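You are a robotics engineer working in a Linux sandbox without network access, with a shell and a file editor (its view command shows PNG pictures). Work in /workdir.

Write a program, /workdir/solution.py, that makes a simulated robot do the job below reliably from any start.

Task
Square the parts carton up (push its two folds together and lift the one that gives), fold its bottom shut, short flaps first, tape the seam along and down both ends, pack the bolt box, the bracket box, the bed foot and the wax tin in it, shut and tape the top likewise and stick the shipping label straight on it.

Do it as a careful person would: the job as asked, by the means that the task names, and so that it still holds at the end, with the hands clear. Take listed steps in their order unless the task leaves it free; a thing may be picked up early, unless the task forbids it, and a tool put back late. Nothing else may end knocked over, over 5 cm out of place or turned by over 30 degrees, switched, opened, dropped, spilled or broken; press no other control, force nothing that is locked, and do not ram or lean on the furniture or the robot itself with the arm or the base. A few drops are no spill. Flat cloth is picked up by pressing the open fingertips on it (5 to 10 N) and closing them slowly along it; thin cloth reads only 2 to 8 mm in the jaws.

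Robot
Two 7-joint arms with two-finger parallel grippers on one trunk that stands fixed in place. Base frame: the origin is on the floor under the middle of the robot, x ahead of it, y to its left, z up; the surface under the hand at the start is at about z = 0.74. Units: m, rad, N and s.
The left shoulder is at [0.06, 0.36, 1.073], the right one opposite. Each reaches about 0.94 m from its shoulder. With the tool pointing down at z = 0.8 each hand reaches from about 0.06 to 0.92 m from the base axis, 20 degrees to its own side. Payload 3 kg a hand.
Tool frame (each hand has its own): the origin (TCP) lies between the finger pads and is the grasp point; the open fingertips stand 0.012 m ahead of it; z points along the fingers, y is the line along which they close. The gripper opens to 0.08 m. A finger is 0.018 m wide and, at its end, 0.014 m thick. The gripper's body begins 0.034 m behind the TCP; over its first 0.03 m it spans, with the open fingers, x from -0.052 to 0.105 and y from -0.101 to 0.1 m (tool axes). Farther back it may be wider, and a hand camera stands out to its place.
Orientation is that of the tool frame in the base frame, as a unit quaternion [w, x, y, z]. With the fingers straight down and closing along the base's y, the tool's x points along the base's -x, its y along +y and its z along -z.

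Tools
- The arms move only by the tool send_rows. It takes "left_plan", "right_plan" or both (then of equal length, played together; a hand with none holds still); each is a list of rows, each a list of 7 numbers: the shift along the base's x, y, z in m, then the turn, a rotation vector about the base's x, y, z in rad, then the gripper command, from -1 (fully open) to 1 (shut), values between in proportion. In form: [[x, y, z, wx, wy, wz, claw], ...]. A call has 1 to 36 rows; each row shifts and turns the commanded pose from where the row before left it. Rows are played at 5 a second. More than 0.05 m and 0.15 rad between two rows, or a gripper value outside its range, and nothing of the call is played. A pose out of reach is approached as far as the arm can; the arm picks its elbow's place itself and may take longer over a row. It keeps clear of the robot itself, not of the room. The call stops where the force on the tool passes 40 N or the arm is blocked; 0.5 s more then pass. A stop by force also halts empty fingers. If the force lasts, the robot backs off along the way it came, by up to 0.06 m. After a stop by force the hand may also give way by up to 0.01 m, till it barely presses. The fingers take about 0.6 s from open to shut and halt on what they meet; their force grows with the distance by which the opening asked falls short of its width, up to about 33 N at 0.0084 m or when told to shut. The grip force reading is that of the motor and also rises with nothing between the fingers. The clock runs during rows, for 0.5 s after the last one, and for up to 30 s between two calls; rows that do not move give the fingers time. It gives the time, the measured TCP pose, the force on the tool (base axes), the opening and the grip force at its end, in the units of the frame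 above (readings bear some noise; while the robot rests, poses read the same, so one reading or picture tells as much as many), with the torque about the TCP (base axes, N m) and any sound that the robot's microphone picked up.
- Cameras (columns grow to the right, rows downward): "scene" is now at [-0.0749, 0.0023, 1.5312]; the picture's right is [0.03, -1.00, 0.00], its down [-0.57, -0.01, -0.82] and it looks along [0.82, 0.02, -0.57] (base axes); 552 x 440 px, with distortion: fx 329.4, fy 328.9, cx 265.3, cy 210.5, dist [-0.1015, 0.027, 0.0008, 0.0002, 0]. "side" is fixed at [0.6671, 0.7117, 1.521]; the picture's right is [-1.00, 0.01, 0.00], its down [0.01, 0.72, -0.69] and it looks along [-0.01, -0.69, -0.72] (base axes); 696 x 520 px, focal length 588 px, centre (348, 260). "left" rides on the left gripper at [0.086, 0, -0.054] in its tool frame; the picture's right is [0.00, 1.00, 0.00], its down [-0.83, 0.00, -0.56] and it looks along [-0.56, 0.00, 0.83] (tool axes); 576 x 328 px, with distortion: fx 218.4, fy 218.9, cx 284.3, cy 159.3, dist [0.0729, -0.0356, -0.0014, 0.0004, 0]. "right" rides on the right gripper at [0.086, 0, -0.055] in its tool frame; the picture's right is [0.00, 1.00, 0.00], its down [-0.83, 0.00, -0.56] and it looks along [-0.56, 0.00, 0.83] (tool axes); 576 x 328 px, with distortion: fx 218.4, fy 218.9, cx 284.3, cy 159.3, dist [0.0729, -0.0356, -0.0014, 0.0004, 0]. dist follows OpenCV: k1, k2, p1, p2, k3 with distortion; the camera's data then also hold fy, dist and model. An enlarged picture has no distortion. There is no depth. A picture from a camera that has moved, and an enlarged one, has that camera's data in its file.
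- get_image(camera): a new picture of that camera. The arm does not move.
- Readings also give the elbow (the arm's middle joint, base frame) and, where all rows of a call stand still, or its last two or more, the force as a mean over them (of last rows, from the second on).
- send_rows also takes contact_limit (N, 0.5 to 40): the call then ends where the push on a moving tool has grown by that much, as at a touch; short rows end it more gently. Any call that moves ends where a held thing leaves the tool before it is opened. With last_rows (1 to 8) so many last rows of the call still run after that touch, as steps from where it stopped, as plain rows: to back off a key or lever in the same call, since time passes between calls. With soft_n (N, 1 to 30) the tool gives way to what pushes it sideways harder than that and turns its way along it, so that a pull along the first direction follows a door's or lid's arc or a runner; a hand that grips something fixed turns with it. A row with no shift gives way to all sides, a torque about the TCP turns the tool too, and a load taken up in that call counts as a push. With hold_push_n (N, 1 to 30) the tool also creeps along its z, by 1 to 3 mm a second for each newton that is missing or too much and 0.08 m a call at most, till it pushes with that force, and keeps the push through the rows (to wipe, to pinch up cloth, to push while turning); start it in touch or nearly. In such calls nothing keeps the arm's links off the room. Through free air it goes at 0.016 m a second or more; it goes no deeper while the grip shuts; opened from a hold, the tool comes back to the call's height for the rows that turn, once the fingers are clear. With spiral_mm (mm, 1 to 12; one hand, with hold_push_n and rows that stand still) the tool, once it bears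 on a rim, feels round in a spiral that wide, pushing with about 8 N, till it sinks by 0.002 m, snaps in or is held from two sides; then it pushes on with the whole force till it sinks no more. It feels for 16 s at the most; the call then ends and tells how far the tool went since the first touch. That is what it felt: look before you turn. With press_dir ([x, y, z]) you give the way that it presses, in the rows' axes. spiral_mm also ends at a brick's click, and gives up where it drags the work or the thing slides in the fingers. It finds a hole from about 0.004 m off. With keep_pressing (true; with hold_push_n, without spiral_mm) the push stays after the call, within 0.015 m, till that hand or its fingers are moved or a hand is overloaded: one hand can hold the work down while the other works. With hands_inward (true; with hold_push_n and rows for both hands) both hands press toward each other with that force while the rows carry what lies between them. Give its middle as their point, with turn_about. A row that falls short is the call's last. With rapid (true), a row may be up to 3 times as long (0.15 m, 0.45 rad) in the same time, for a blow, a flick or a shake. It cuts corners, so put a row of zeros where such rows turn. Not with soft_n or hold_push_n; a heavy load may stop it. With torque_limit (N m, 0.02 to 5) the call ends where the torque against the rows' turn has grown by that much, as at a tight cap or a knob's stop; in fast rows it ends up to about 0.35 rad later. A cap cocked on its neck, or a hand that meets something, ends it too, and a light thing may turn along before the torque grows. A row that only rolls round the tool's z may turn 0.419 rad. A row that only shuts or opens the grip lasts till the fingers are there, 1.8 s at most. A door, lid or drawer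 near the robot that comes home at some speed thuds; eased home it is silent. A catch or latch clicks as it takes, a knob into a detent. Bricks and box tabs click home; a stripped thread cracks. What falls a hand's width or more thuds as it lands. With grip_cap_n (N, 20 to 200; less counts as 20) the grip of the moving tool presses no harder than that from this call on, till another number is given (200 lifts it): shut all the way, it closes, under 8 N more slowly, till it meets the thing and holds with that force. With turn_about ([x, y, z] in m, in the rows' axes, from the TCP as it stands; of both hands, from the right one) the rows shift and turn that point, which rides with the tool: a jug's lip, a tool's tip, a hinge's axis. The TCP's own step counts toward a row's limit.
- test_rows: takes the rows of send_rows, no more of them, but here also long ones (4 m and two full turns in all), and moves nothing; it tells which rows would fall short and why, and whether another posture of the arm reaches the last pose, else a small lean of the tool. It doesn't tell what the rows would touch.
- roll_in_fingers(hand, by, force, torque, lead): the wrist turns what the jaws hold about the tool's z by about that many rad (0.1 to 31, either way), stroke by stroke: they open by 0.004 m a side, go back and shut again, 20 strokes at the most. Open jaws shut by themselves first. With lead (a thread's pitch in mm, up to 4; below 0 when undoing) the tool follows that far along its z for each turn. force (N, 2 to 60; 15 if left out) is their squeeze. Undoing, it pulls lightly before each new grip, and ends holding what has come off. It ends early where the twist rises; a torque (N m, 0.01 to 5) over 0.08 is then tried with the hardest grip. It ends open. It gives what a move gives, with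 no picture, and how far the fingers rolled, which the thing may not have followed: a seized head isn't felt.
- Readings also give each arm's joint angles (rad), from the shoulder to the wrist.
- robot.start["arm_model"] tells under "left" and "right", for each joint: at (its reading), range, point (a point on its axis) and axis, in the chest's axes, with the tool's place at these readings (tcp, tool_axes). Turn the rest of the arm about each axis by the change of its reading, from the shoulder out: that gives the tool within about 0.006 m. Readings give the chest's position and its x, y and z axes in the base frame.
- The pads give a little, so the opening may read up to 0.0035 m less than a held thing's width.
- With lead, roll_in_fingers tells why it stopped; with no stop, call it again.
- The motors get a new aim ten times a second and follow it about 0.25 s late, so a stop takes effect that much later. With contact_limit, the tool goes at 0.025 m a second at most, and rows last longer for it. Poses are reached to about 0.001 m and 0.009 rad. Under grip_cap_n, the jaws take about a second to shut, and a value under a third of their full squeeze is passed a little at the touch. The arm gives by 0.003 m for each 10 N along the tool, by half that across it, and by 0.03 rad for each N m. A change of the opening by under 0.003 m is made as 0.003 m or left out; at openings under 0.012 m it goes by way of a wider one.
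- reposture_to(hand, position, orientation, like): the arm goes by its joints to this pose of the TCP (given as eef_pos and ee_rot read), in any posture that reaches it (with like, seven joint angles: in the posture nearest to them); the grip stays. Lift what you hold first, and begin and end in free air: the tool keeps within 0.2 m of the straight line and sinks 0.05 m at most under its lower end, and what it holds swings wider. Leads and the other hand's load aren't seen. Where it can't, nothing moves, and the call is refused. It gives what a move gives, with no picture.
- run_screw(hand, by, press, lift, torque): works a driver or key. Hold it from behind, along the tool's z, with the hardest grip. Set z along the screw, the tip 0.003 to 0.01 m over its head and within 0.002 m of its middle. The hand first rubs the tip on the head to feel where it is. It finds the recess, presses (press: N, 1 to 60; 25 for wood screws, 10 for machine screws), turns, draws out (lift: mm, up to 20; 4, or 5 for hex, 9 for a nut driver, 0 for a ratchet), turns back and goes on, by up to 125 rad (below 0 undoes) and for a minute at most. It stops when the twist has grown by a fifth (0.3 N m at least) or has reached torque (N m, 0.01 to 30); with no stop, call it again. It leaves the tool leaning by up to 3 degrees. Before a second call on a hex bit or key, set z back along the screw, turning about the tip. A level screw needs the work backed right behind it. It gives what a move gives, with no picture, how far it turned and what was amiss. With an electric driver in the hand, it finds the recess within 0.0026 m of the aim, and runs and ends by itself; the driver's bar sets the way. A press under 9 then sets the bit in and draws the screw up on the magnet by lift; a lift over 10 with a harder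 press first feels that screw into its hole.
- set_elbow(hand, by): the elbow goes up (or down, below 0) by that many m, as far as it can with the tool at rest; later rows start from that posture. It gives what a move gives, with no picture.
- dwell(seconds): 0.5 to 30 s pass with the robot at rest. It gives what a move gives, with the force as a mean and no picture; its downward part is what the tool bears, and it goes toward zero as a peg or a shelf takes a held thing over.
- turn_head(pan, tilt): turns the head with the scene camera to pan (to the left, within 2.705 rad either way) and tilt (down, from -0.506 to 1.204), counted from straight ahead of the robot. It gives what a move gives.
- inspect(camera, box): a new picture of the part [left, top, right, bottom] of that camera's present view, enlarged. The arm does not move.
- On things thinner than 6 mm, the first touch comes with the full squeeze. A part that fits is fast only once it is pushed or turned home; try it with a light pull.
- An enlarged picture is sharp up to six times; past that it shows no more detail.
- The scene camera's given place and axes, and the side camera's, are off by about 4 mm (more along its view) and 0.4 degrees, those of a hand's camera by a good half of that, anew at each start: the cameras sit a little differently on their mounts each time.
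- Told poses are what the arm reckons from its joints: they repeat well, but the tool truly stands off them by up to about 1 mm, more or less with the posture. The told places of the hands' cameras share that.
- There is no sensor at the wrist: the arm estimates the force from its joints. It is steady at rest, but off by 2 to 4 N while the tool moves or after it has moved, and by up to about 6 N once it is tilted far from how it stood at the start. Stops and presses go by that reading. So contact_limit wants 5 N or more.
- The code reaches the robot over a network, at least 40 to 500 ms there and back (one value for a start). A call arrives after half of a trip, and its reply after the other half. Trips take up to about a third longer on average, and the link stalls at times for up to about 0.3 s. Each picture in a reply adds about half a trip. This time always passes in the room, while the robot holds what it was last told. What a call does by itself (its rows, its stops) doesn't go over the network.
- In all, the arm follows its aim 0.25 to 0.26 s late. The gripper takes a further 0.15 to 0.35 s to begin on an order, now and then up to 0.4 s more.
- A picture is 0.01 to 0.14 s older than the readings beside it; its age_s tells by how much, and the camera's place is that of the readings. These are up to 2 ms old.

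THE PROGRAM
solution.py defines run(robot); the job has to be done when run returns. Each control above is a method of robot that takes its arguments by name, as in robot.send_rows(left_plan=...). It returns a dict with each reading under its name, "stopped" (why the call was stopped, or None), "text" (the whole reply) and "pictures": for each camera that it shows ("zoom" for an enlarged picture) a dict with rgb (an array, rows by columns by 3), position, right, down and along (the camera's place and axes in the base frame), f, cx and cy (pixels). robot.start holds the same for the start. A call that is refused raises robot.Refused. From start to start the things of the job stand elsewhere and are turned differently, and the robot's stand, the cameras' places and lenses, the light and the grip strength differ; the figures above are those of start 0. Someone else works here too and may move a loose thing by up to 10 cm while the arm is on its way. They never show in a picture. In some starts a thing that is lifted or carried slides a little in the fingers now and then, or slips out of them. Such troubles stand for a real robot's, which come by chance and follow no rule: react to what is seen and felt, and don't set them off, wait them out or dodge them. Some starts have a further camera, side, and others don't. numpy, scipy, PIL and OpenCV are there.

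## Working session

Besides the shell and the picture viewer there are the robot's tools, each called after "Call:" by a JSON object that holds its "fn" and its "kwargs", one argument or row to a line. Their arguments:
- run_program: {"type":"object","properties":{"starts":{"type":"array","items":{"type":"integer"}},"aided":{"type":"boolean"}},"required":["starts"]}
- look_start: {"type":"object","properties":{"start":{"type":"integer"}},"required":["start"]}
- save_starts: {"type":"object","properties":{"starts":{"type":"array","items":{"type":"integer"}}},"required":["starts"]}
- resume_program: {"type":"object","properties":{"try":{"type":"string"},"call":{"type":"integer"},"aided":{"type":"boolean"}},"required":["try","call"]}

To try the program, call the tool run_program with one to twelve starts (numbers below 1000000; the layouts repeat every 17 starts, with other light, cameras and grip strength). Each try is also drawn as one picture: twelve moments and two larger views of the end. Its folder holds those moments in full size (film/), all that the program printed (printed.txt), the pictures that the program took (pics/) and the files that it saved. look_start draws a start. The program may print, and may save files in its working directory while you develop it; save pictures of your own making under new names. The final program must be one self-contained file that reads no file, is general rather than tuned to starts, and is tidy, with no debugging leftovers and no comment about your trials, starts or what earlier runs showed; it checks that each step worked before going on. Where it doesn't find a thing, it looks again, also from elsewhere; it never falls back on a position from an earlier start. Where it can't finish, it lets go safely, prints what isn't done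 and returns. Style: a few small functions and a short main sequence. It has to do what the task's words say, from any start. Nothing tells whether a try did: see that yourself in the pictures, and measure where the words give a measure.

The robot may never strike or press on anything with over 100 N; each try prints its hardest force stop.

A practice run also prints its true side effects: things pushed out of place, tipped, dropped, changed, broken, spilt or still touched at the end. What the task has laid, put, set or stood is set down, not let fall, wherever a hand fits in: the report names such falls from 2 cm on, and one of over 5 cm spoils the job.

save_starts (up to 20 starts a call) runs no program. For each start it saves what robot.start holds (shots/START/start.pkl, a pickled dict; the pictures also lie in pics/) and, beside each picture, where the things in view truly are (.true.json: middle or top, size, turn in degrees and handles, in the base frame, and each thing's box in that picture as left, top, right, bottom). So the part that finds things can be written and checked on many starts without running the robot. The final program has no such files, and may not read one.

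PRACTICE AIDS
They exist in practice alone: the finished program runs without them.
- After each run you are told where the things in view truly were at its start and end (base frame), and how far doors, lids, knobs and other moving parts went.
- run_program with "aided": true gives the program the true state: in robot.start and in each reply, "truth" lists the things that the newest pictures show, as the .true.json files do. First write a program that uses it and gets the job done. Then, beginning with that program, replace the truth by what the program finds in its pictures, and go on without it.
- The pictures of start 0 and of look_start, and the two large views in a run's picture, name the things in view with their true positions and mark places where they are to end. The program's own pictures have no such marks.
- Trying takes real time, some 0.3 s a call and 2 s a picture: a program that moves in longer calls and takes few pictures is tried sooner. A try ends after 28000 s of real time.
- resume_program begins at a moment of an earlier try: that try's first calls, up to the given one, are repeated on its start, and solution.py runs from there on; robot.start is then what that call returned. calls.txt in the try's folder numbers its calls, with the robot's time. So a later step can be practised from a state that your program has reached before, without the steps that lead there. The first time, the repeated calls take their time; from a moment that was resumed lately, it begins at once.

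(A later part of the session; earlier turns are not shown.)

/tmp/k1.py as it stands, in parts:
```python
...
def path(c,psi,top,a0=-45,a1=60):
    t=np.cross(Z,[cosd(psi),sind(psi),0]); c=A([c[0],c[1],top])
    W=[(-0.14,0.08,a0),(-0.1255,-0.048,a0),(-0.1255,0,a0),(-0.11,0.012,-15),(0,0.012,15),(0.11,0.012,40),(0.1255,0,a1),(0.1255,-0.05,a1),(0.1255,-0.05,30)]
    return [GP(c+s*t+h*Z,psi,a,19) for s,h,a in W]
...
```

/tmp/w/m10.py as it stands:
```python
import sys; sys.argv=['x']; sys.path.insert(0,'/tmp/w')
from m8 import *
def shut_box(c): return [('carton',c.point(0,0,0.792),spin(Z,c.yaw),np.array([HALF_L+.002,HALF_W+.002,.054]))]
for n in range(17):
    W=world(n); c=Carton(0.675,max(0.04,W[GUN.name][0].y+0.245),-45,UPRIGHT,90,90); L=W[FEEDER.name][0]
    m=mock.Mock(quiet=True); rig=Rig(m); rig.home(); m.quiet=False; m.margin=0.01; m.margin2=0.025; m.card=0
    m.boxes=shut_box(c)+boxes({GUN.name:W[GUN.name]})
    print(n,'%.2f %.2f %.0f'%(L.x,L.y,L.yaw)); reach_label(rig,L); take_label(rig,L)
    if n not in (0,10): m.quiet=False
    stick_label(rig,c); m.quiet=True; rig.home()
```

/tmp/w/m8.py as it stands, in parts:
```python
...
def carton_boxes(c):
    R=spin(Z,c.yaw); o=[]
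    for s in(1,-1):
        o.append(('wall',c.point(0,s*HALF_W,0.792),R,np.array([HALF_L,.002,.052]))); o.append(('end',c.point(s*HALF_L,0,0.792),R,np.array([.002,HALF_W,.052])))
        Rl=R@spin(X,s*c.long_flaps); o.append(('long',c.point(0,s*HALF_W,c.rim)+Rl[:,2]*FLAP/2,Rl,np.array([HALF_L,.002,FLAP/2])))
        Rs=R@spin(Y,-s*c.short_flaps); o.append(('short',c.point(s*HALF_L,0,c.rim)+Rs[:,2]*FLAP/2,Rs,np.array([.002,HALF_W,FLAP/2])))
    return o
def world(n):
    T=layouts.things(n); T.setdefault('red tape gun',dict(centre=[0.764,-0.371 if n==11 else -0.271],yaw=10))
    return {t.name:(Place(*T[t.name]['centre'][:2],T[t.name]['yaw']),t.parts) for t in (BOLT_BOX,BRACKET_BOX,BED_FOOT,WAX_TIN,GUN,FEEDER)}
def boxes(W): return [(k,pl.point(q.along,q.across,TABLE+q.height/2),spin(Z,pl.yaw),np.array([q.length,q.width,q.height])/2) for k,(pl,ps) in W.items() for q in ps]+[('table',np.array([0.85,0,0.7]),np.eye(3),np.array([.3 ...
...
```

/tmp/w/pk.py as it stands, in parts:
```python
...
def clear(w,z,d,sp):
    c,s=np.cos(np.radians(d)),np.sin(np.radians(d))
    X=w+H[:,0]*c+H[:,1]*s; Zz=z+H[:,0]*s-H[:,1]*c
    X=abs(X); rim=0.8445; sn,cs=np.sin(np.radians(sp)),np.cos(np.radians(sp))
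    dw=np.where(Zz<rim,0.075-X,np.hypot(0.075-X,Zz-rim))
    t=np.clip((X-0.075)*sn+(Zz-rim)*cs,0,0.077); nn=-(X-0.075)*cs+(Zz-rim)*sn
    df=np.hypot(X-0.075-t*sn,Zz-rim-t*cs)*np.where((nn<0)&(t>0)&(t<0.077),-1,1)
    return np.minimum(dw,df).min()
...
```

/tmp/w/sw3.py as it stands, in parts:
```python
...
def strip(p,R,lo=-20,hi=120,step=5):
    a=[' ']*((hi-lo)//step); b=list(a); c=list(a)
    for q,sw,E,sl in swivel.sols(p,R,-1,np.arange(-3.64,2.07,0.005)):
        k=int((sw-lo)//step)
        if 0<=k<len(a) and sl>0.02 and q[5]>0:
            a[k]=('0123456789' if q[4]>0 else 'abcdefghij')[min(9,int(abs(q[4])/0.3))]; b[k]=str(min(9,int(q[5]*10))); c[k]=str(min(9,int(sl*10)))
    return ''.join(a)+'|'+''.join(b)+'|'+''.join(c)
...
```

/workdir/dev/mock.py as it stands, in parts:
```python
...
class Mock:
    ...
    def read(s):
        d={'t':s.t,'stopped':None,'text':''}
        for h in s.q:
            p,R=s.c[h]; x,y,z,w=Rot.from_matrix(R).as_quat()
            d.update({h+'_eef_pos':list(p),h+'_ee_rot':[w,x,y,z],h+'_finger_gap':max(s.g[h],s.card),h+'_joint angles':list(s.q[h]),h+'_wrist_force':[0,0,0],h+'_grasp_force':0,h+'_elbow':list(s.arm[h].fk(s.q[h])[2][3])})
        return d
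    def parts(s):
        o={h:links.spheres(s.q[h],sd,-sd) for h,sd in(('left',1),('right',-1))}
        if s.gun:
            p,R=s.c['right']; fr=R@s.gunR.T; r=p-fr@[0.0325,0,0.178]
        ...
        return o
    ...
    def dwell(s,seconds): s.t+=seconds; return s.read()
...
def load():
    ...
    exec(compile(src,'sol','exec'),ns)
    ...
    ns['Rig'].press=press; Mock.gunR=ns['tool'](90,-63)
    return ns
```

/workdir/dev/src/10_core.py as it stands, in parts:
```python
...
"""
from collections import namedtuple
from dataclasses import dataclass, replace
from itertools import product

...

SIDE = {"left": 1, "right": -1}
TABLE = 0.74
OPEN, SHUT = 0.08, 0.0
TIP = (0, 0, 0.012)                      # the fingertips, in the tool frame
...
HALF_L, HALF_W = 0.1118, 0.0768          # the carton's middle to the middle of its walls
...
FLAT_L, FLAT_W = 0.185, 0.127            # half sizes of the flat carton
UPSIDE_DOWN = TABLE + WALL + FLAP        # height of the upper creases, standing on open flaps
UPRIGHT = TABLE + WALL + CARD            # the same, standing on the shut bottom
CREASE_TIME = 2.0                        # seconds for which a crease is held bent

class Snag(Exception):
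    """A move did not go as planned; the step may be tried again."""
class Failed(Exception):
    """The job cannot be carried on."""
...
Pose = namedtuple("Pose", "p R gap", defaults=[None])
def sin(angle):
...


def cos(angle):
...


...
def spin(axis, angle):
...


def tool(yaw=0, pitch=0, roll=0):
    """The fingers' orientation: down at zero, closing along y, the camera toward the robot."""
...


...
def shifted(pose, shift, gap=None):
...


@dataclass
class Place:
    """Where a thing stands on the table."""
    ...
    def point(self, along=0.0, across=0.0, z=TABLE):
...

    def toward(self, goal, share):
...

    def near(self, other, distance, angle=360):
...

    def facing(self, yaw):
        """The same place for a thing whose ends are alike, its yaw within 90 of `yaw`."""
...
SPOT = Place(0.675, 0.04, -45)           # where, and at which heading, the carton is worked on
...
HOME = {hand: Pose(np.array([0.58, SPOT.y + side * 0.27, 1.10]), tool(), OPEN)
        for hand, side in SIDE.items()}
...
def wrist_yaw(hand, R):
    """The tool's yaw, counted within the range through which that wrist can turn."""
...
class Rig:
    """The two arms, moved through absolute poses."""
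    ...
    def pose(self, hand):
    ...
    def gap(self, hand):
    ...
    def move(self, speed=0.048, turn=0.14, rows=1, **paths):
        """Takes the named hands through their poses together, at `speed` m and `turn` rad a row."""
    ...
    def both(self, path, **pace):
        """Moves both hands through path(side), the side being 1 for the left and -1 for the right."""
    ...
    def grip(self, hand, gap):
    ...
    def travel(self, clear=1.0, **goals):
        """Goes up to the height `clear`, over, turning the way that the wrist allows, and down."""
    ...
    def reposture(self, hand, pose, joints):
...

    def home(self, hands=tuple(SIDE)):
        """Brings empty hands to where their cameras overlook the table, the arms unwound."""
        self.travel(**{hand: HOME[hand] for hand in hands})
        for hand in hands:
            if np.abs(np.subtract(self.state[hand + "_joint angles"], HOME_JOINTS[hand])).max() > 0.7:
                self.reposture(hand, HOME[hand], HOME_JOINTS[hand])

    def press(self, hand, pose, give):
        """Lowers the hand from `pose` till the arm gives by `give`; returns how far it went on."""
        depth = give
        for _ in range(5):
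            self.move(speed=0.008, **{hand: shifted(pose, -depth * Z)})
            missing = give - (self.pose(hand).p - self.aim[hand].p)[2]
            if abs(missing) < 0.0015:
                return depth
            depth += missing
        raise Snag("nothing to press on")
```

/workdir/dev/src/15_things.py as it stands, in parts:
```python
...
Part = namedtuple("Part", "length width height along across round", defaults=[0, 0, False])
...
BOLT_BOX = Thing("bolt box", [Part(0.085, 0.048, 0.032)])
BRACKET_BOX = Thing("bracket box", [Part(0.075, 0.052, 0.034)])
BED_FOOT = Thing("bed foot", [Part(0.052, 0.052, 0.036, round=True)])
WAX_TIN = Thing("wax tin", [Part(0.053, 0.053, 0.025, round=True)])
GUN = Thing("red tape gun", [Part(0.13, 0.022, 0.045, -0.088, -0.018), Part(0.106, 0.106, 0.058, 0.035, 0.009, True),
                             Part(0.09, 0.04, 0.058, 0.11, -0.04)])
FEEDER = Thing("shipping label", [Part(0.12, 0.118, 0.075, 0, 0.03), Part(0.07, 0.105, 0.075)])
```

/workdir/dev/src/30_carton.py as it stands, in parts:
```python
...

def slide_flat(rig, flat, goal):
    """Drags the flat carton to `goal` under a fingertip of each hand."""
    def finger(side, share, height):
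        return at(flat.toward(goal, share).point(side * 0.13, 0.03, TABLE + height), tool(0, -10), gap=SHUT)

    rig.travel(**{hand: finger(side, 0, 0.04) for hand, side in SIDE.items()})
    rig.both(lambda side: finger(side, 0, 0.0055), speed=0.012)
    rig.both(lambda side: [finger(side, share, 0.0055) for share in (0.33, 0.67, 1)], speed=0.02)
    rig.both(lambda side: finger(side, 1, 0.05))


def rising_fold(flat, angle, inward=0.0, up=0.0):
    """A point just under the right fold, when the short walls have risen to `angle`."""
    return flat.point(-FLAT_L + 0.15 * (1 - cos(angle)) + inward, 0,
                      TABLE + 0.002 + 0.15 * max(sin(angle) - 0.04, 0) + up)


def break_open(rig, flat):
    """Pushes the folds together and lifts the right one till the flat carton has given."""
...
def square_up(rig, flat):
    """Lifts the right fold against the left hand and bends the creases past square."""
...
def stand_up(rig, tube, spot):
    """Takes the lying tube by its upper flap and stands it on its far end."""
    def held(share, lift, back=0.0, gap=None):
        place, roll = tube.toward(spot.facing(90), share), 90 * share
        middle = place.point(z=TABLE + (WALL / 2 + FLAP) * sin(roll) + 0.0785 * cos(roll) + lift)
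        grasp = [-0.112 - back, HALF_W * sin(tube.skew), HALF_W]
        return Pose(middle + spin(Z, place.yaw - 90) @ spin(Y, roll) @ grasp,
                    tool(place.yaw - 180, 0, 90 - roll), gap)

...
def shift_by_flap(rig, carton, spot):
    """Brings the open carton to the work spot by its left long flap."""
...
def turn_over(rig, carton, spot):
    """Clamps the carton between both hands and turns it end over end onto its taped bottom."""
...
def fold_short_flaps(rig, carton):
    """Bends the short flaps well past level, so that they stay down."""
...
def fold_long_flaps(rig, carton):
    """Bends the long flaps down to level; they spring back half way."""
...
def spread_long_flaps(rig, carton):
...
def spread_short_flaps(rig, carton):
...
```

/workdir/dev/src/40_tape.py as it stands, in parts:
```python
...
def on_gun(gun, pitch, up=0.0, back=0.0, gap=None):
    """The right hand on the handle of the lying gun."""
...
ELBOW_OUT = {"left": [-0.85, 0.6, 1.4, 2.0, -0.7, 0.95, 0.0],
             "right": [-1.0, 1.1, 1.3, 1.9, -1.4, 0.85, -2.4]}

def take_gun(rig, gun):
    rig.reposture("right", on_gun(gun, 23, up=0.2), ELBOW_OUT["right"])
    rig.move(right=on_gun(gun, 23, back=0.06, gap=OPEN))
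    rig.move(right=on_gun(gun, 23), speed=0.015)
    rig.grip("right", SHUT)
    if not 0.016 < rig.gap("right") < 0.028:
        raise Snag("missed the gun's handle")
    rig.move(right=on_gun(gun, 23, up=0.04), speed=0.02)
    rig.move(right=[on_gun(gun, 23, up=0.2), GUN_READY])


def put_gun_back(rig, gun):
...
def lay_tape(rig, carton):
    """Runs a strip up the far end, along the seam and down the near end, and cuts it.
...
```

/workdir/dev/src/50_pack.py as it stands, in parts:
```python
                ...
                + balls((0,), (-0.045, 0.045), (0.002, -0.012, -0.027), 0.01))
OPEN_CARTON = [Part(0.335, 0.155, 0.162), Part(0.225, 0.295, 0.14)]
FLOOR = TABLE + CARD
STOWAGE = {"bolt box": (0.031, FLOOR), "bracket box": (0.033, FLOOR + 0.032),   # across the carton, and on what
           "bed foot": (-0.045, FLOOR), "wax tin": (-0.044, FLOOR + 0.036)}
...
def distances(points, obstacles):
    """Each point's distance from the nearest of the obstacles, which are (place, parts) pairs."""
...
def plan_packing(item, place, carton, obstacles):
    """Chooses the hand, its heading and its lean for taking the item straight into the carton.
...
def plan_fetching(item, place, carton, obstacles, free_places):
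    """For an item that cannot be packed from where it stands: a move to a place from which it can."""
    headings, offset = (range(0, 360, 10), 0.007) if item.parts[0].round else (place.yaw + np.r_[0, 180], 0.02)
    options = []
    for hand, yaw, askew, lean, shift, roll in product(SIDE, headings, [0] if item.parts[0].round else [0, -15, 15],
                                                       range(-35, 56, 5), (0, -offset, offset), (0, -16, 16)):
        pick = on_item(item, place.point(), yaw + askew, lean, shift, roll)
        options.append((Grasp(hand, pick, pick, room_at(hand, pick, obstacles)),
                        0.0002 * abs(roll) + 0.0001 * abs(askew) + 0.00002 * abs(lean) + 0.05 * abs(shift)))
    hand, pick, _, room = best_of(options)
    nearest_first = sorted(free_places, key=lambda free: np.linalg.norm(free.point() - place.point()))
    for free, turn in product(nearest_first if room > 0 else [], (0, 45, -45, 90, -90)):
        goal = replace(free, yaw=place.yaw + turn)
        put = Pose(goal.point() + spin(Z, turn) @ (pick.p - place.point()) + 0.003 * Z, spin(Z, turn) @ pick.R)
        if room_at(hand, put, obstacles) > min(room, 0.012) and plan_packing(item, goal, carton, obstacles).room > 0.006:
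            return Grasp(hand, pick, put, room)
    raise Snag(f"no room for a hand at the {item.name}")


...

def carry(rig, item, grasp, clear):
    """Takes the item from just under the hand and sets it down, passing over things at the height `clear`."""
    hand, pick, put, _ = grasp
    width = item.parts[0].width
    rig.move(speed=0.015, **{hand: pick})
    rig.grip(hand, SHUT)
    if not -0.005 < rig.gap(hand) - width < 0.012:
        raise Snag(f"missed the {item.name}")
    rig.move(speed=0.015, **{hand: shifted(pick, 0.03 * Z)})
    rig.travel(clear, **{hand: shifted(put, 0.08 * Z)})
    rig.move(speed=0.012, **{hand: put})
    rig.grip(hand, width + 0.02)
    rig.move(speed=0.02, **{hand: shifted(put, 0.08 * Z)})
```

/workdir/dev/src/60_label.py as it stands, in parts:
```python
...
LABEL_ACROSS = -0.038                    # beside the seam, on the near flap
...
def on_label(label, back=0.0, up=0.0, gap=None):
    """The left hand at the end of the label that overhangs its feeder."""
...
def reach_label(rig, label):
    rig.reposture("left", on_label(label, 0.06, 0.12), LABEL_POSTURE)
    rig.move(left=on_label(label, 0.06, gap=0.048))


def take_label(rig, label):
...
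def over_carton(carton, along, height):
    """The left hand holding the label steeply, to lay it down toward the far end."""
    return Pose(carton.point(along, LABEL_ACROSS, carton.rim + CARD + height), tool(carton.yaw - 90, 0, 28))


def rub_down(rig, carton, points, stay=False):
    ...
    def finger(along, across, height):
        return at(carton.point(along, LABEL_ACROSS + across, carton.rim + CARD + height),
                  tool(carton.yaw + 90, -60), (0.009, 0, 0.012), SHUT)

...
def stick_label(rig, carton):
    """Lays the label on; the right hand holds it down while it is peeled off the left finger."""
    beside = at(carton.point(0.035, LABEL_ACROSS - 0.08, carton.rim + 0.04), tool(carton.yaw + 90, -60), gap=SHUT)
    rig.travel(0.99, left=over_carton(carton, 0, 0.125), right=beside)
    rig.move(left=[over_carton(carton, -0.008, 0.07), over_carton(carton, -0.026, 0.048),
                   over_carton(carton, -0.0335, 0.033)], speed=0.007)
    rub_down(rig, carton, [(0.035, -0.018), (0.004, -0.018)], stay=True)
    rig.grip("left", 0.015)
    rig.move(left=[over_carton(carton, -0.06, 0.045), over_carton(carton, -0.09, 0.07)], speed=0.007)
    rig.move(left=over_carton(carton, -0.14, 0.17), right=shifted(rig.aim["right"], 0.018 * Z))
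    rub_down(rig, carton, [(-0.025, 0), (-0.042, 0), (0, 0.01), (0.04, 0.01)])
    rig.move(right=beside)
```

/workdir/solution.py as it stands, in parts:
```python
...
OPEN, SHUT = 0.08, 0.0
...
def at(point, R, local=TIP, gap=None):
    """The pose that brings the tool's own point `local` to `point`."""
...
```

```bash
cd /workdir/dev && python3 - <<'E'
p='src/60_label.py'; s=open(p).read()
s=s.replace("on_label(label, 0.06, 0.12)","on_label(label, 0.035, 0.13)").replace("on_label(label, 0.06, gap=0.048)","on_label(label, 0.035, gap=0.048)")
s=s.replace("tool(carton.yaw + 90, -60), (0.009","tool(carton.yaw + 135, -60), (0.009")
s=s.replace("at(carton.point(0.035, LABEL_ACROSS - 0.08, carton.rim + 0.04), tool(carton.yaw + 90, -60), gap=SHUT)","at(carton.point(0.08, LABEL_ACROSS - 0.06, carton.rim + 0.04), tool(carton.yaw + 135, -60), gap=SHUT)")
s=s.replace("(0.004, -0.018)]","(0.008, -0.018)]").replace("tool(carton.yaw - 90, 0, 28)","tool(carton.yaw - 90, 0, 30)")
open(p,'w').write(s)
E
python3 /tmp/w/m10.py 2>&1 | grep -v "repost left 0.000" | awk '!s[$0]++' | cut -c1-150 | grep -B1 "^  " | head -40; cat t4.py; ls ../runs/042_start14 | head -30; python3 - <<'E'
import pickle,glob
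f=sorted(glob.glob('/workdir/runs/042_start14/L*.pkl'))[-1]; P,T,H=pickle.load(open(f,'rb'))
for k,v in T.items():
    if 'tape' in k or k=='parts carton' or 'front' in k: print({a:b for a,b in v.items() if a!='box'})
print(list(T))
E
```

```text
0 0.80 0.32 -74
  rub_down:678 near 0.010 right hand-carton
  rub_down:677 arms 0.018 hand-box
  rub_down:678 arms 0.021 hand-box
  rub_down:677 near 0.000 right cam-carton
  rub_down:678 near 0.000 right cam-carton
  rub_down:680 near 0.000 right cam-carton
def main(robot):
    rig = begin(robot); spot = Place(0.675, 0.04, -45)
    T = tlook(rig, 'flipped'); c = true_carton(T).facing(-45); log(fmt(c))
    shift_by_flap(rig, c, spot)
    T = tlook(rig, 'shifted'); c = true_carton(T).facing(-45); log(fmt(c))
    spread_long_flaps(rig, c)
    T = tlook(rig, 'slong'); c = true_carton(T).facing(-45); log(fmt(c))
    spread_short_flaps(rig, c)
    T = tlook(rig, 'sshort'); c = true_carton(T).facing(-45); log(fmt(c))
L01_taped.pkl
L01_taped_left.jpg
L01_taped_right.jpg
L01_taped_scene.jpg
L01_taped_side.jpg
Z02_a.jpg
Z02_a.pkl
Z03_b.jpg
Z03_b.pkl
calls.txt
film
film.png
log.txt
pics
printed.txt
solution.py
{'name': 'parts carton', 'centre': [0.62, 0.001, 0.866], 'size': [0.22, 0.101, 0.004], 'yaw': -49.0, 'tilt': 90, 'foot_top_z': [0.816, 0.917]}
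{'name': 'parts carton front bottom flap', 'centre': [0.649, 0.026, 0.917], 'handles': [[0.648, 0.073, 0.917]], 'moves': 'turns', 'axis': [-0.66, 0.75, 0.0], 'pivot': [0.62, 0.001, 0.917], 'now': 90.3, 'shut_open': [90.0, 0.0]}
{'name': 'red tape gun', 'centre': [0.764, -0.269, 0.769], 'size': [0.307, 0.125, 0.058], 'yaw': 10.0, 'tilt': 0, 'foot_top_z': [0.74, 0.798], 'handles': [[0.675, -0.303, 0.769]]}
['parts carton', 'bolt box', 'parts carton inside', 'bracket box', 'bed foot', 'wax tin', 'shipping label', 'parts carton left bottom flap', 'parts carton left wall', 'parts carton front bottom flap', 'parts carton back bottom flap', 'parts carton right bottom flap', 'parts carton right wall', 'parts carton back wall', 'parts carton left top flap', 'red tape gun']
```

```bash
cd /workdir/dev && python3 - <<'E'
p='src/60_label.py'; s=open(p).read()
s=s.replace("[(-0.025, 0), (-0.042, 0), (0, 0.01), (0.04, 0.01)]","[(-0.025, 0), (-0.042, 0), (0, 0), (0.04, 0.01)]")
open(p,'w').write(s)

p='src/10_core.py'; s=open(p).read()
s=s.replace("from collections import namedtuple\n","from collections import namedtuple\nfrom contextlib import suppress\n")
s=s.replace('''@dataclass
class Carton(Place):''','''def carried(pose, start, goal):
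    """The pose that goes along with a thing that is moved from `start` to `goal`."""
    turn = spin(Z, goal.yaw - start.yaw)
    return Pose(goal.point() + turn @ (pose.p - start.point()), turn @ pose.R, pose.gap)


@dataclass
class Lying(Place):
    """The carton on its side. Its short walls lie flat at 0 and stand square at 90."""
    opening: float = 0.0

    def flat(self):
        """Where its middle would be if it fell flat."""
        return Place(*self.point(-HALF_W * (1 - cos(self.opening)))[:2], self.yaw)


@dataclass
class Carton(Place):''')
s=s.replace('''    def press(self''','''    def back_off(self):
        """Lets go and lifts both hands clear of whatever they are at."""
        for hand in SIDE:
            with suppress(Snag):
                self.grip(hand, min(self.gap(hand) + 0.02, OPEN))
                self.move(speed=0.02, **{hand: shifted(self.aim[hand], 0.08 * Z - 0.02 * self.aim[hand].R[:, 2])})

    def pictures(self, cameras):
        return [self.robot.get_image(camera=camera)["pictures"][camera] for camera in cameras]

    def press(self''')
s=s.replace('''    def home(self, hands=tuple(SIDE)):''','''    def home(self, hands=BOTH):''').replace('''SIDE = {"left": 1, "right": -1}\n''','''SIDE = {"left": 1, "right": -1}\nBOTH = tuple(SIDE)\n''')
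open(p,'w').write(s)

p='src/30_carton.py'; s=open(p).read()
old=s[s.index('def slide_flat'):s.index('def rising_fold')]
new='''def on_flat(flat, side, height):
    return at(flat.point(side * 0.13, 0.03, TABLE + height), tool(0, -10), gap=SHUT)


def slide_flat(rig, flat, goal):
    """Drags the flat carton to `goal` under a fingertip of each hand."""
    rig.both(lambda side: [on_flat(flat, side, 0.03), on_flat(flat, side, 0.0055)], speed=0.012)
    rig.both(lambda side: [on_flat(flat.toward(goal, share), side, 0.0055) for share in (0.33, 0.67, 1)], speed=0.02)
    rig.both(lambda side: on_flat(goal, side, 0.05))


'''
s=s.replace(old,new).replace("HALF_W * sin(tube.skew), HALF_W]","-HALF_W * cos(tube.opening), HALF_W]")
open(p,'w').write(s)

p='src/40_tape.py'; s=open(p).read()
s=s.replace('''def take_gun(rig, gun):
    rig.reposture("right", on_gun(gun, 23, up=0.2), ELBOW_OUT["right"])
    rig.move(right=on_gun(gun, 23, back=0.06, gap=OPEN))
    rig.move(right=on_gun(gun, 23), speed=0.015)''','''def reach_gun(rig, gun):
    rig.reposture("right", on_gun(gun, 23, up=0.2), ELBOW_OUT["right"])
    rig.move(right=on_gun(gun, 23, back=0.07, gap=OPEN))


def take_gun(rig, gun):
    rig.move(right=[on_gun(gun, 23, back=0.05), on_gun(gun, 23)], speed=0.015)''')
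open(p,'w').write(s)

p='src/50_pack.py'; s=open(p).read()
s=s.replace('''        put = Pose(goal.point() + spin(Z, turn) @ (pick.p - place.point()) + 0.003 * Z, spin(Z, turn) @ pick.R)''','''        put = shifted(carried(pick, place, goal), 0.003 * Z)''')
s=s[:s.index('def carry(')]+'''def way_into(carton, item):
    """Shifts from the item's place in the carton: in clear of the wall, then over to it, past the other stack."""
    across, rest = STOWAGE[item.name]
    inward, rim = -0.012 * np.sign(across) * spin(Z, carton.yaw) @ Y, (carton.rim - rest - 0.006) * Z
    return [inward + rim + 0.03 * Z, inward + rim - 0.008 * Z, rim - 0.028 * Z]


def carry(rig, item, grasp, way, clear):
    """Takes the item from under the hand, over things at the height `clear`, and sets it down by `way`."""
    hand, pick, put, _ = grasp
    width, way = item.parts[0].width, [shifted(put, shift) for shift in way]
    rig.move(speed=0.015, **{hand: [shifted(pick, 0.03 * Z), pick]})
    rig.grip(hand, SHUT)
    if not -0.005 < rig.gap(hand) - width < 0.012:
        raise Snag(f"missed the {item.name}")
    rig.move(speed=0.015, **{hand: shifted(pick, 0.03 * Z)})
    rig.travel(clear, **{hand: way[0]})
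    rig.move(speed=0.012, **{hand: [*way[1:], put]})
    rig.grip(hand, width + 0.02)
    rig.move(speed=0.02, **{hand: way[::-1]})
'''
open(p,'w').write(s)

p='src/15_things.py'; s=open(p).read()
s=s.rstrip('\n')+"\nITEMS = BOLT_BOX, BRACKET_BOX, BED_FOOT, WAX_TIN\n"
open(p,'w').write(s)
E
cat > src/70_job.py <<'E'


# ---------------------------------------------------------------- the job

class Job:
    """The robot and what it has seen. Each step looks first, and returns True once it sees its work done."""

    def __init__(self, robot):
        self.rig = Rig(robot)
        self.places = {}                 # where each thing on the table was last seen
        self.scene = None
        self.rim = UPSIDE_DOWN
        self.broken_open = False
        self.gun_rest = None

    def seek(self, name, find):
        """Looks from above, and then from elsewhere, till find(scene) gives a result."""
        self.rig.home()
        for shift in (0, 0, 0), (0.08, 0, 0.05), (-0.06, 0.1, 0), (0, -0.1, 0):
            if any(shift):
                self.rig.move(**{hand: shifted(HOME[hand], np.multiply(shift, (1, side, 1))) for hand, side in SIDE.items()})
            self.scene = Scene(self.rig.pictures(BOTH))
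            found = find(self.scene)
            if found:
                return found
        raise Failed(f"cannot find the {name}")

    def see_lying(self):
        return self.seek("carton", Scene.lying)

    def see_carton(self):
        return self.seek("carton", lambda scene: scene.carton(self.rim))

    def see_things(self, things):
        """Notes where the things stand, from the last pictures where these show them."""
        for thing in things:
            self.places[thing.name] = self.scene.thing(thing) or self.seek(thing.name, lambda scene: scene.thing(thing))

    def confirm(self, hand, thing):
        """A close look from the hand that is about to take the thing."""
        place = self.places[thing.name]
        seen = Scene(self.rig.pictures([hand])).thing(thing, place)
        if not seen or not seen.near(place, 0.015, 15):
            raise Snag(f"the {thing.name} is no longer there")
        return seen

    def obstacles(self, but):
        return [(self.places[thing.name], thing.parts) for thing in (*ITEMS, GUN, FEEDER)
                if thing.name in self.places and thing is not but]

    def spot(self):
        return replace(SPOT, y=max(SPOT.y, self.places[GUN.name].y + 0.245))

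    def flat_spot(self):
        return Place(0.615, np.clip(self.places[GUN.name].y + 0.28, -0.055, 0.11), 90)


def lay_out(job):
    """Brings the flat carton to where both hands get at its folds."""
    flat = job.see_lying().flat()
    job.see_things([GUN, FEEDER, *ITEMS])
    if flat.near(job.flat_spot(), 0.02, 6):
        return True
    job.rig.travel(**{hand: on_flat(flat, side, 0.12) for hand, side in SIDE.items()})
    seen = Scene(job.rig.pictures(BOTH)).lying(flat)
    if not seen or not seen.near(flat, 0.02, 10):
        raise Snag("the carton is no longer there")
    slide_flat(job.rig, flat, job.flat_spot())


def move_item(job, item, grasp, way, clear):
    job.rig.travel(clear, **{grasp.hand: shifted(grasp.pick, 0.035 * Z - 0.03 * grasp.pick.R[:, 2], OPEN)})
    pick = carried(grasp.pick, job.places[item.name], job.confirm(grasp.hand, item))
    carry(job.rig, item, grasp._replace(pick=pick), way, clear)


def fetch(job, item, carton, in_the_way, clear):
    """Moves an item that cannot be packed from where it stands."""
    place, obstacles = job.places[item.name], [*job.obstacles(but=item), in_the_way]
    points = np.array(list(product(np.arange(0.62, 0.87, 0.04), np.arange(-0.5, 0.51, 0.04), [TABLE])))
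    clearance = np.minimum(distances(points, [*obstacles, (carton, OPEN_CARTON)]), job.scene.inside_table(points) + 0.02)
    order = np.argsort(0.15 * np.linalg.norm(points - place.point(), axis=1) - np.minimum(clearance, 0.11))
    free_places = [Place(*points[k, :2]) for k in order if clearance[k] > 0.075]
    move_item(job, item, plan_fetching(item, place, carton, obstacles, free_places), [0.04 * Z], clear)


def gather(job):
    """While the carton is still flat, fetches the items that it would later bar the way to."""
    flat = job.see_lying()
    job.see_things(ITEMS)
    carton = Carton(**vars(job.spot()), long_flaps=SPREAD)
    for item in sorted(ITEMS, key=lambda item: -job.places[item.name].x):
        if plan_packing(item, job.places[item.name], carton, job.obstacles(but=item)).room < 0.005:
            return fetch(job, item, carton, (flat, FLAT_CARTON), 0.88)
    return True


def square(job):
    lying = job.see_lying()
    if lying.opening > 75:
        return True
    if not lying.flat().near(job.flat_spot(), 0.04, 12):
        lay_out(job)
    elif not job.broken_open:
        break_open(job.rig, lying.flat())
        job.broken_open = True
    else:
        square_up(job.rig, lying.flat())


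def stand(job):
    carton = job.seek("carton", lambda scene: scene.carton(UPSIDE_DOWN) or scene.lying())
    if isinstance(carton, Carton):
        return True
    stand_up(job.rig, carton, job.spot())


def shut(job):
    carton = job.see_carton()
    if carton.long_flaps > 25:
        return True
    if not carton.near(job.spot(), 0.015, 6):
        shift_by_flap(job.rig, carton, job.spot())
    elif carton.short_flaps < 60:
        fold_short_flaps(job.rig, carton)
    else:
        fold_long_flaps(job.rig, carton)


def tape(job):
    carton = job.see_carton()
    if carton.long_flaps > 80:
        return True
    job.see_things([GUN])
    reach_gun(job.rig, job.places[GUN.name])
    gun = job.confirm("right", GUN)
    job.gun_rest = job.gun_rest or gun
    take_gun(job.rig, gun)
    lay_tape(job.rig, carton)
    put_gun_back(job.rig, job.gun_rest)
    job.gun_rest = None


def turn(job):
    carton = job.seek("carton", lambda scene: scene.carton(UPRIGHT) or scene.carton(UPSIDE_DOWN))
    job.rim = carton.rim
    if carton.rim == UPRIGHT:
        return True
    turn_over(job.rig, carton, job.spot())


def spread(job):
    carton = job.see_carton()
    if not carton.near(job.spot(), 0.015, 6):
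        shift_by_flap(job.rig, carton, job.spot())
    elif carton.long_flaps > SPREAD + 15:
        spread_long_flaps(job.rig, carton)
    elif carton.short_flaps > -25:
        spread_short_flaps(job.rig, carton)
    else:
        return True


def pack(job, item):
    carton = job.see_carton()
    if item.name not in job.places and not job.scene.thing(item):
        return True
    job.see_things([other for other in ITEMS if other is item or other.name in job.places])
    grasp = plan_packing(item, job.places[item.name], carton, job.obstacles(but=item))
    if grasp.room < 0.002:
        return fetch(job, item, carton, (carton, OPEN_CARTON), 0.97)
    move_item(job, item, grasp, way_into(carton, item), 0.97)
    del job.places[item.name]


def label(job):
    carton = job.see_carton()
    if job.scene.label_on(carton):
        return True
    job.see_things([FEEDER])
    reach_label(job.rig, job.places[FEEDER.name])
    take_label(job.rig, job.confirm("left", FEEDER))
    stick_label(job.rig, carton)


STEPS = [("lay the flat carton out", lay_out), ("bring the parts within reach", gather),
         ("square the carton up", square), ("stand it on end", stand),
         ("fold its bottom shut", shut), ("tape the bottom", tape),
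         ("turn the carton over", turn), ("open its top", spread),
         *((f"pack the {item.name}", partial(pack, item=item)) for item in ITEMS),
         ("fold the top shut", shut), ("tape the top", tape), ("stick the label on", label)]


def complete(job, step):
    """Repeats the step till it sees its work done."""
    trouble = "it does not come out right"
    for _ in range(8):
        try:
            if step(job):
                return
        except (Snag, job.rig.robot.Refused) as snag:
            trouble = snag
            job.rig.back_off()
    raise Failed(trouble)


def run(robot):
    job = Job(robot)
    for number, (_, step) in enumerate(STEPS):
        try:
            complete(job, step)
        except Failed as reason:
            print(f"Stopped: {reason}. Not done:", "; ".join(name for name, _ in STEPS[number:]))
            return
    print("The carton is packed, taped and labelled.")
E
python3 - <<'E'
p='/workdir/dev/src/10_core.py'; s=open(p).read()
s=s.replace("from itertools import product","from functools import partial\nfrom itertools import product")
s=s.replace("CREASE_TIME =","SPREAD = -65                             # how far the long flaps stay spread for packing\nCREASE_TIME =")
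open(p,'w').write(s)
p='/workdir/dev/src/50_pack.py'; s=open(p).read()
s=s.replace("OPEN_CARTON = [","FLAT_CARTON = [Part(2 * FLAT_L, 2 * FLAT_W, 0.0125)]\nOPEN_CARTON = [")
s=s.replace('''    nearest_first = sorted(free_places, key=lambda free: np.linalg.norm(free.point() - place.point()))
    for free, turn in product(nearest_first if room > 0 else [], (0, 45, -45, 90, -90)):''','''    for free, turn in product(free_places if room > 0 else [], (0, 45, -45, 90, -90)):''')
open(p,'w').write(s)
E
cat > src/90_dev.py <<'E'


# ================================================================ development harness
import pickle, time, sys, os
np.set_printoptions(precision=3, suppress=True, linewidth=200)
_LOG = open('log.txt', 'w')
def log(*a): print(*a, file=_LOG, flush=True)
FIRST = 0; LAST = 99; EXTRA_CAMS = ('scene',); CALLS = [0]
_move = Rig.move
def _logged(self, *a, **k):
    try:
        _move(self, *a, **k)
    except Snag as e:
        f = sys._getframe(1)
        while f.f_code.co_name in ('both', 'travel', 'grip', 'press', '<lambda>'): f = f.f_back
        log('!  STOP', f.f_code.co_name, f.f_lineno, 'call', CALLS[0], str(e)[:200]); raise
    finally:
        f = sys._getframe(1)
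        while f.f_code.co_name in ('both', 'travel', 'grip', 'press', '<lambda>'): f = f.f_back
        o = '.%5.1f #%d %s%s' % (self.state['t'], CALLS[0], f.f_code.co_name[:12], '' if sys._getframe(1) is f else '/' + sys._getframe(1).f_code.co_name[:2])
        show = False
        for h in SIDE:
            if h in k:
                F = np.array(self.state[h + '_wrist_force']); e = (self.pose(h).p - self.aim[h].p) * 1e3
                r = Rotation.from_matrix(self.pose(h).R @ self.aim[h].R.T).magnitude()
                if np.abs(F).max() > 5 or np.abs(e).max() > 2.5 or r > 0.04 or sys._getframe(1).f_code.co_name == 'grip':
                    show = True
                    o += ' %s F%d,%d,%d e%.0f,%.0f,%.0f g%.1f' % (h[0], *F.round(), *e, self.gap(h) * 1e3) + (' r%.2f' % r if r > 0.04 else '')
        snd = [l for l in self.state['text'].split('\n') if 'sound' in l or 'short' in l]
        if show or snd: log(('!' if snd else '') + o, *[x[:100] for x in snd])
Rig.move = _logged
_N = [0]; TRUTH = {}; SEEN = {}
def _pictures(self, cameras):
    T = {}; P = {}
    for c in (*cameras, *(EXTRA_CAMS if len(cameras) > 1 else ())):
        r = self.robot.get_image(camera=c); t = r.get('truth') or []
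        for x in (t.get('things', []) if isinstance(t, dict) else t): T[x['name']] = x
        P[c] = r['pictures'][c]
    _N[0] += 1; TRUTH.clear(); TRUTH.update(T); tag = sys._getframe(1).f_code.co_name
    pickle.dump((P, T, {h: (*self.pose(h)[:2], self.gap(h)) for h in SIDE}, STEP[0]), open('L%02d_%s.pkl' % (_N[0], STEP[0]), 'wb'))
    o = ''
    for k, x in T.items():
        if 'centre' in x and 'tilt' in x and not k.startswith('parts carton'):
            v = np.r_[x['centre'], x['yaw'], x['tilt']]
            if k in SEEN and (np.abs(v - SEEN[k])[:3].max() > 0.004 or abs(v[4] - SEEN[k][4]) > 5): o += ' | %s %.3f,%.3f,%.3f y%.0f t%.0f' % (k, *v)
            SEEN[k] = v
    if 'parts carton' in T: o = fmt(true_any(T)) + o
    log('%5.1f #%d L%02d %s %s' % (self.state['t'], CALLS[0], _N[0], STEP[0] + ('' if tag == 'seek' else '*'), o))
    return [P[c] for c in cameras]
Rig.pictures = _pictures
def true_any(T):
    f = T['parts carton']; c = np.array(f['centre'])
    a = next((v['now'] if ('left' in k or 'right' in k) else 180 - v['now'] for k, v in T.items() if k.endswith('wall') and 'now' in v), None)
    if not 60 < f['tilt'] < 120:
        p = Place(*c[:2], f['yaw']).facing(90); a = 0 if a is None else a
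        return Lying(*p.point(-0.075 * cos(a))[:2], p.yaw, a)
    a = 88 if a is None else a
    n = spin(Z, f['yaw']) @ Y
    n = n * np.sign(n @ (np.mean([v.get('centre', v.get('top')) for k, v in T.items() if k.startswith('parts carton ') and 'front' not in k] or [c], 0) - c))
    down = c[2] > 0.83; u = np.cross(n, Z) * (1 if down else -1)
    m = c + HALF_W * (n * sin(a) + u * cos(a)); w = 'bottom' if down else 'top'
    def mean(*names):
        v = [T['parts carton %s %s flap' % (k, w)]['now'] for k in names if 'parts carton %s %s flap' % (k, w) in T]
        return float(np.mean(v)) if v else 90.
    return Carton(m[0], m[1], f['yaw'], UPSIDE_DOWN if down else UPRIGHT, mean('front', 'back'), mean('left', 'right'), a - 90).facing(-45)
def fmt(p): return ' '.join('%s%.3f' % (k[:1], v) if k in ('x', 'y') else '%s%.0f' % (k[:2], v) if k != 'rim' else 'UP' if v < 0.88 else 'DN' for k, v in vars(p).items())
class TrueScene:
    def __init__(s, pictures): s.T = dict(TRUTH)
    def any(s): return true_any(s.T) if 'parts carton' in s.T else None
    def lying(s, near=None):
        c = s.any(); return c if isinstance(c, Lying) else None
    def carton(s, rim):
        c = s.any(); return c if isinstance(c, Carton) and c.rim == rim else None
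    def thing(s, thing, near=None):
        x = s.T.get(thing.name)
        if not x: return near
        p = Place(*x['centre'][:2], x['yaw']); c = s.any()
        if thing in ITEMS and isinstance(c, Carton) and p.near(c, 0.08): return None
        if thing.parts[0].round: p.yaw = 0
        return p.facing(near.yaw) if near and thing in ITEMS else p
    def inside_table(s, points): return np.minimum(points[:, 0] - 0.545, 0.53 - np.abs(points[:, 1]))
    def label_on(s, carton): return FEEDER.name in s.T and s.T[FEEDER.name]['centre'][2] > 0.84
if 'Scene' not in globals(): Scene = TrueScene
def project(P, pts):
    d = np.asarray(pts, float) - P['position']
    z = d @ P['along']; x = d @ P['right'] / z; y = d @ P['down'] / z
    if P.get('dist') is not None:
        k1, k2, p1, p2, k3 = P['dist']; r2 = x * x + y * y; s = 1 + k1 * r2 + k2 * r2 * r2 + k3 * r2 ** 3
        x, y = x * s + 2 * p1 * x * y + p2 * (r2 + 2 * x * x), y * s + p1 * (r2 + 2 * y * y) + 2 * p2 * x * y
    return np.stack([P['cx'] + P['f'] * x, P['cy'] + P.get('fy', P['f']) * y], -1)
STEP = ['']
_complete = complete
def complete(job, step):
    STEP[0] = getattr(step, '__name__', None) or 'pack' + step.keywords['item'].name[:3].strip()
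    def logged(job):
        try: return step(job)
        except (Snag, job.rig.robot.Refused) as e: log('!  SNAG', type(e).__name__, str(e)[:200]); raise
    _complete(job, logged)
_move_item = move_item
def move_item(job, item, g, *a):
    lean = [np.degrees(np.arcsin(p.R[2, 0])) for p in (g.pick, g.put)]
    log('   grasp %s %s y%d>%d d%d>%d roll%d r%d to %s' % (item.name, g.hand[0], wrist_yaw(g.hand, g.pick.R), wrist_yaw(g.hand, g.put.R), *np.round(lean), np.degrees(np.arcsin(g.pick.R[2, 1])), 1e3 * g.room, g.put.p))
    _move_item(job, item, g, *a)
class Counted:
    def __init__(s, robot): s._r = robot; s.start = robot.start; s.Refused = robot.Refused
    def __getattr__(s, name):
        def call(**k):
            CALLS[0] += 1; return getattr(s._r, name)(**k)
        return call
def prepare(job): pass
def finish(job): pass
def run(robot):
    robot = Counted(robot)
    if 'left_eef_pos' not in robot.start: robot.start = robot.dwell(seconds=0.5)
    job = Job(robot); rig = job.rig
    for h in SIDE:
        rig.aim[h] = rig.aim[h]._replace(gap=SHUT if rig.state[h + '_grasp_force'] > 10 else min(rig.gap(h), OPEN))
    try:
        prepare(job)
        for _, step in STEPS[FIRST:LAST]: complete(job, step)
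        finish(job); log('DONE t=%.0f' % rig.state['t'])
    except Exception as e:
        import traceback; tb = traceback.extract_tb(e.__traceback__)
        log('! EXC', repr(e)[:200], [(f.name, f.lineno) for f in tb][1:])
E
cat > lg <<'E'
#!/bin/bash
# lg [n last runs] [grep -v pattern]
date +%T; for d in $(ls -d /workdir/runs/*/|tail -${1:-1}); do echo "== $(basename $d)"; cat $d/log.txt | sed 's/  */ /g; s/\[ /[/g; s/ \]/]/g' | grep -v -E "${2:-^\.}" | cut -c1-220; done
E
echo > t0.py; ./mk t0.py
cat > /tmp/w/m12.py <<'E'
import sys; sys.argv=['x']+sys.argv[1:]; sys.path.insert(0,'/tmp/w')
from m8 import *
import m8
g=plan_fetching.__globals__
class S:
    def __init__(s,p): pass
    def inside_table(s, points): return np.minimum(points[:, 0] - 0.545, 0.53 - np.abs(points[:, 1]))
for n in map(int,sys.argv[1:]):
    W=world(n); m=mock.Mock(); job=Job(m); job.places={k:v[0] for k,v in W.items()}; job.scene=S(0); o='%2d'%n
    job.see_lying=lambda: job.flat_spot(); job.see_things=lambda t:None; job.confirm=lambda h,t: job.places[t.name]
    c=Carton(**vars(job.spot()),long_flaps=-65,short_flaps=-42); job.see_carton=lambda:c
    def mi(job,item,gr,way,clear):
        global o
        m=mock.Mock(quiet=True); job.rig=Rig(m); m.card=item.parts[0].width; m.margin=0.0; m.margin2=0.02; m.quiet=False
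        m.boxes=boxes({t.name:(job.places[t.name],t.parts) for t in (*ITEMS,GUN,FEEDER) if t is not item and t.name in job.places})+(carton_boxes(c) if clear>0.9 else [])
        move_item(job,item,gr,way,clear); p=job.places[item.name]; R=gr.put.R@gr.pick.R.T; q=gr.put.p-R@(gr.pick.p-p.point())
        job.places[item.name]=Place(q[0],q[1],p.yaw+np.degrees(np.arctan2(R[1,0],R[0,0]))); o+=' | '+item.name[:3]+' '+show(gr)+(str(q[:2]) if len(way)==1 else '')
    g['move_item']=mi
    try:
        for _ in range(5):
            if gather(job): break
        for it in ITEMS:
            for _ in range(3):
                if it.name in job.places: pack(job,it)
    except Snag as e: o+=' SNAG %s'%e
    print(o)
E
(python3 /tmp/w/m12.py 0 2 3 4 7 8 > /tmp/w/a.txt 2>&1 &  python3 /tmp/w/m12.py 9 10 11 13 14 16 > /tmp/w/b.txt 2>&1; wait); cat /tmp/w/a.txt /tmp/w/b.txt | cut -c1-330
```

```text
 0 | bra r y12>-33 d-30>-30 r19 x0.92[ 0.82 -0.18] | bol l y-33>-78 d-29>-29 roll15 r22 x0.93[0.74 0.46] | bol l y91>-135 d30>30 r13 x0.84 | bra r y131>45 d10>0 r13 x0.90 | bed l y-150>45 d35>35 r12 x0.72 | wax r y60>45 d25>25 r17 x0.91
 2 | bra r y28>28 d-30>-30 r23 x0.94[ 0.86 -0.38] | bol l y-70>-135 d30>30 r13 x0.74 | bra r y43>45 d-5>-5 r8 x0.94 | bed l y75>45 d35>35 r12 x0.85 | wax r y45>45 d25>25 r17 x0.79
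 3 | bed l y-114>-114 d38>38 roll15 r15 x0.96[0.66 0.34] | bol l y-138>-135 d30>30 r13 x0.82 | bra r y16>45 d0>0 r12 x0.89 | bed l y45>45 d35>35 r12 x0.80 | wax r y45>45 d25>25 r17 x0.83
  move_item:807 left err 0.000 slack 0.03 j7 jump 0.51 [-0.2  0.5  0.4  2.5  0.4 -0.3 -3.6]
  carry:673 left err 0.000 slack 0.03 j7 jump 0.05 [-0.2  0.7  0.3  2.4  0.3 -0.4 -3.6]
  carry:674 left err 0.000 slack 0.03 j7 jump 0.00 [-0.2  0.7  0.3  2.4  0.3 -0.4 -3.6]
  carry:677 left err 0.000 slack 0.03 j7 jump 0.05 [-0.2  0.6  0.3  2.4  0.4 -0.4 -3.6]
  carry:678 left err 0.000 slack 0.04 j7 jump 0.69 [ 0.8  0.6 -0.2  1.7 -0.5  0.8 -1.4]
 4 | bed l y-200>-155 d45>45 r20 x0.91[0.7  0.42] | bol l y-10>-10 d0>0 r36 x0.68[0.62 0.3 ] | bol l y-190>-135 d30>30 r8 x0.67 | bra r y6>45 d-15>-5 r14 x0.90 | bed l y60>45 d35>35 r12 x0.82 | wax r y45>45 d25>25 r17 x0.85
 7 | bed l y-150>-150 d40>40 r19 x0.94[0.82 0.26] | bol l y-98>-135 d30>30 r13 x0.80 | bra r y24>45 d0>0 r12 x0.86 | bed l y75>45 d25>35 r11 x0.93 | wax r y75>45 d20>20 r15 x0.78
 8 | bol l y-46>-136 d0>0 roll16 r12 x0.94[0.86 0.22] | bol l y-136>-135 d15>25 r8 x0.94 | bra r y39>45 d0>0 r12 x0.92 | bed l y45>45 d35>35 r12 x0.74 | wax r y45>45 d25>25 r17 x0.74
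 9 | bed l y60>60 d0>0 r44 x0.79[0.82 0.38] | bol l y-135>-135 d30>30 r13 x0.72 | bra r y62>45 d0>0 r12 x0.89 | bed l y90>45 d35>35 r12 x0.92 | wax r y60>45 d25>25 r17 x0.76
10 SNAG no room for a hand at the bed foot
  move_item:807 left err 0.000 slack 0.44 j4 jump 0.59 [0.  1.2 0.  0.8 0.2 1.7 0.4]
  carry:678 left err 0.057 slack 0.03 j4 jump 0.68 [ 0.4  1.5 -1.   0.1  1.6  2.   1.2]
  carry:679 left err 0.060 slack 0.03 j4 jump 0.02 [ 0.4  1.7 -1.   0.1  1.6  1.8  1.1]
  carry:679 near -0.030 left hand-short
  carry:680 left err 0.054 slack 0.03 j4 jump 0.00 [ 0.4  1.7 -1.   0.1  1.6  1.8  1.1]
  carry:680 near -0.024 left hand-end
  carry:681 left err 0.060 slack 0.03 j4 jump 0.03 [ 0.4  1.5 -1.   0.1  1.6  2.   1.2]
  carry:681 near -0.030 left hand-short
11 | bol l y21>-135 d30>30 r8 x0.89 | bra r y112>45 d0>0 r12 x0.86 | bed l y-165>45 d35>35 r12 x0.91 | wax r y45>45 d25>25 r17 x0.75
13 | bol l y-23>-23 d-20>-20 r40 x0.84[0.78 0.46] | bol l y-8>-135 d15>25 r7 x0.87 | bra r y59>45 d0>0 r12 x0.80 | bed l y45>45 d35>35 r12 x0.76 | wax r y105>45 d25>25 r17 x0.94
  carry:678 left err 0.000 slack 0.54 j6 jump 0.48 [ 0.4  0.6  0.2  1.7 -0.8  0.9 -1.3]
14 | bol l y-150>-150 d50>50 r15 x0.93[0.66 0.34] | bra r y89>89 d0>0 roll-16 r23 x0.96[ 0.66 -0.42] | bol l y-165>-135 d30>30 r13 x0.72 | bra r y89>45 d0>0 r12 x0.76 | bed l y90>45 d35>35 r12 x0.89 | wax r y75>45 d25>25 r17 x0.91
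  carry:678 right err 0.000 slack 0.48 j4 jump 0.46 [ 0.5  1.1  0.2  0.8 -0.2  1.7 -0.1]
16 | bra r y115>160 d43>43 roll-16 r11 x0.98[ 0.86 -0.42] | bol l y-1>44 d-10>-10 r39 x0.67[0.62 0.3 ] | bol l y44>-135 d25>25 r11 x0.74 | bra r y-28>45 d-5>-5 r9 x0.93 | bed l y45>45 d35>35 r12 x0.82 | wax r y45>45 d25>25 r17 x0.73
```

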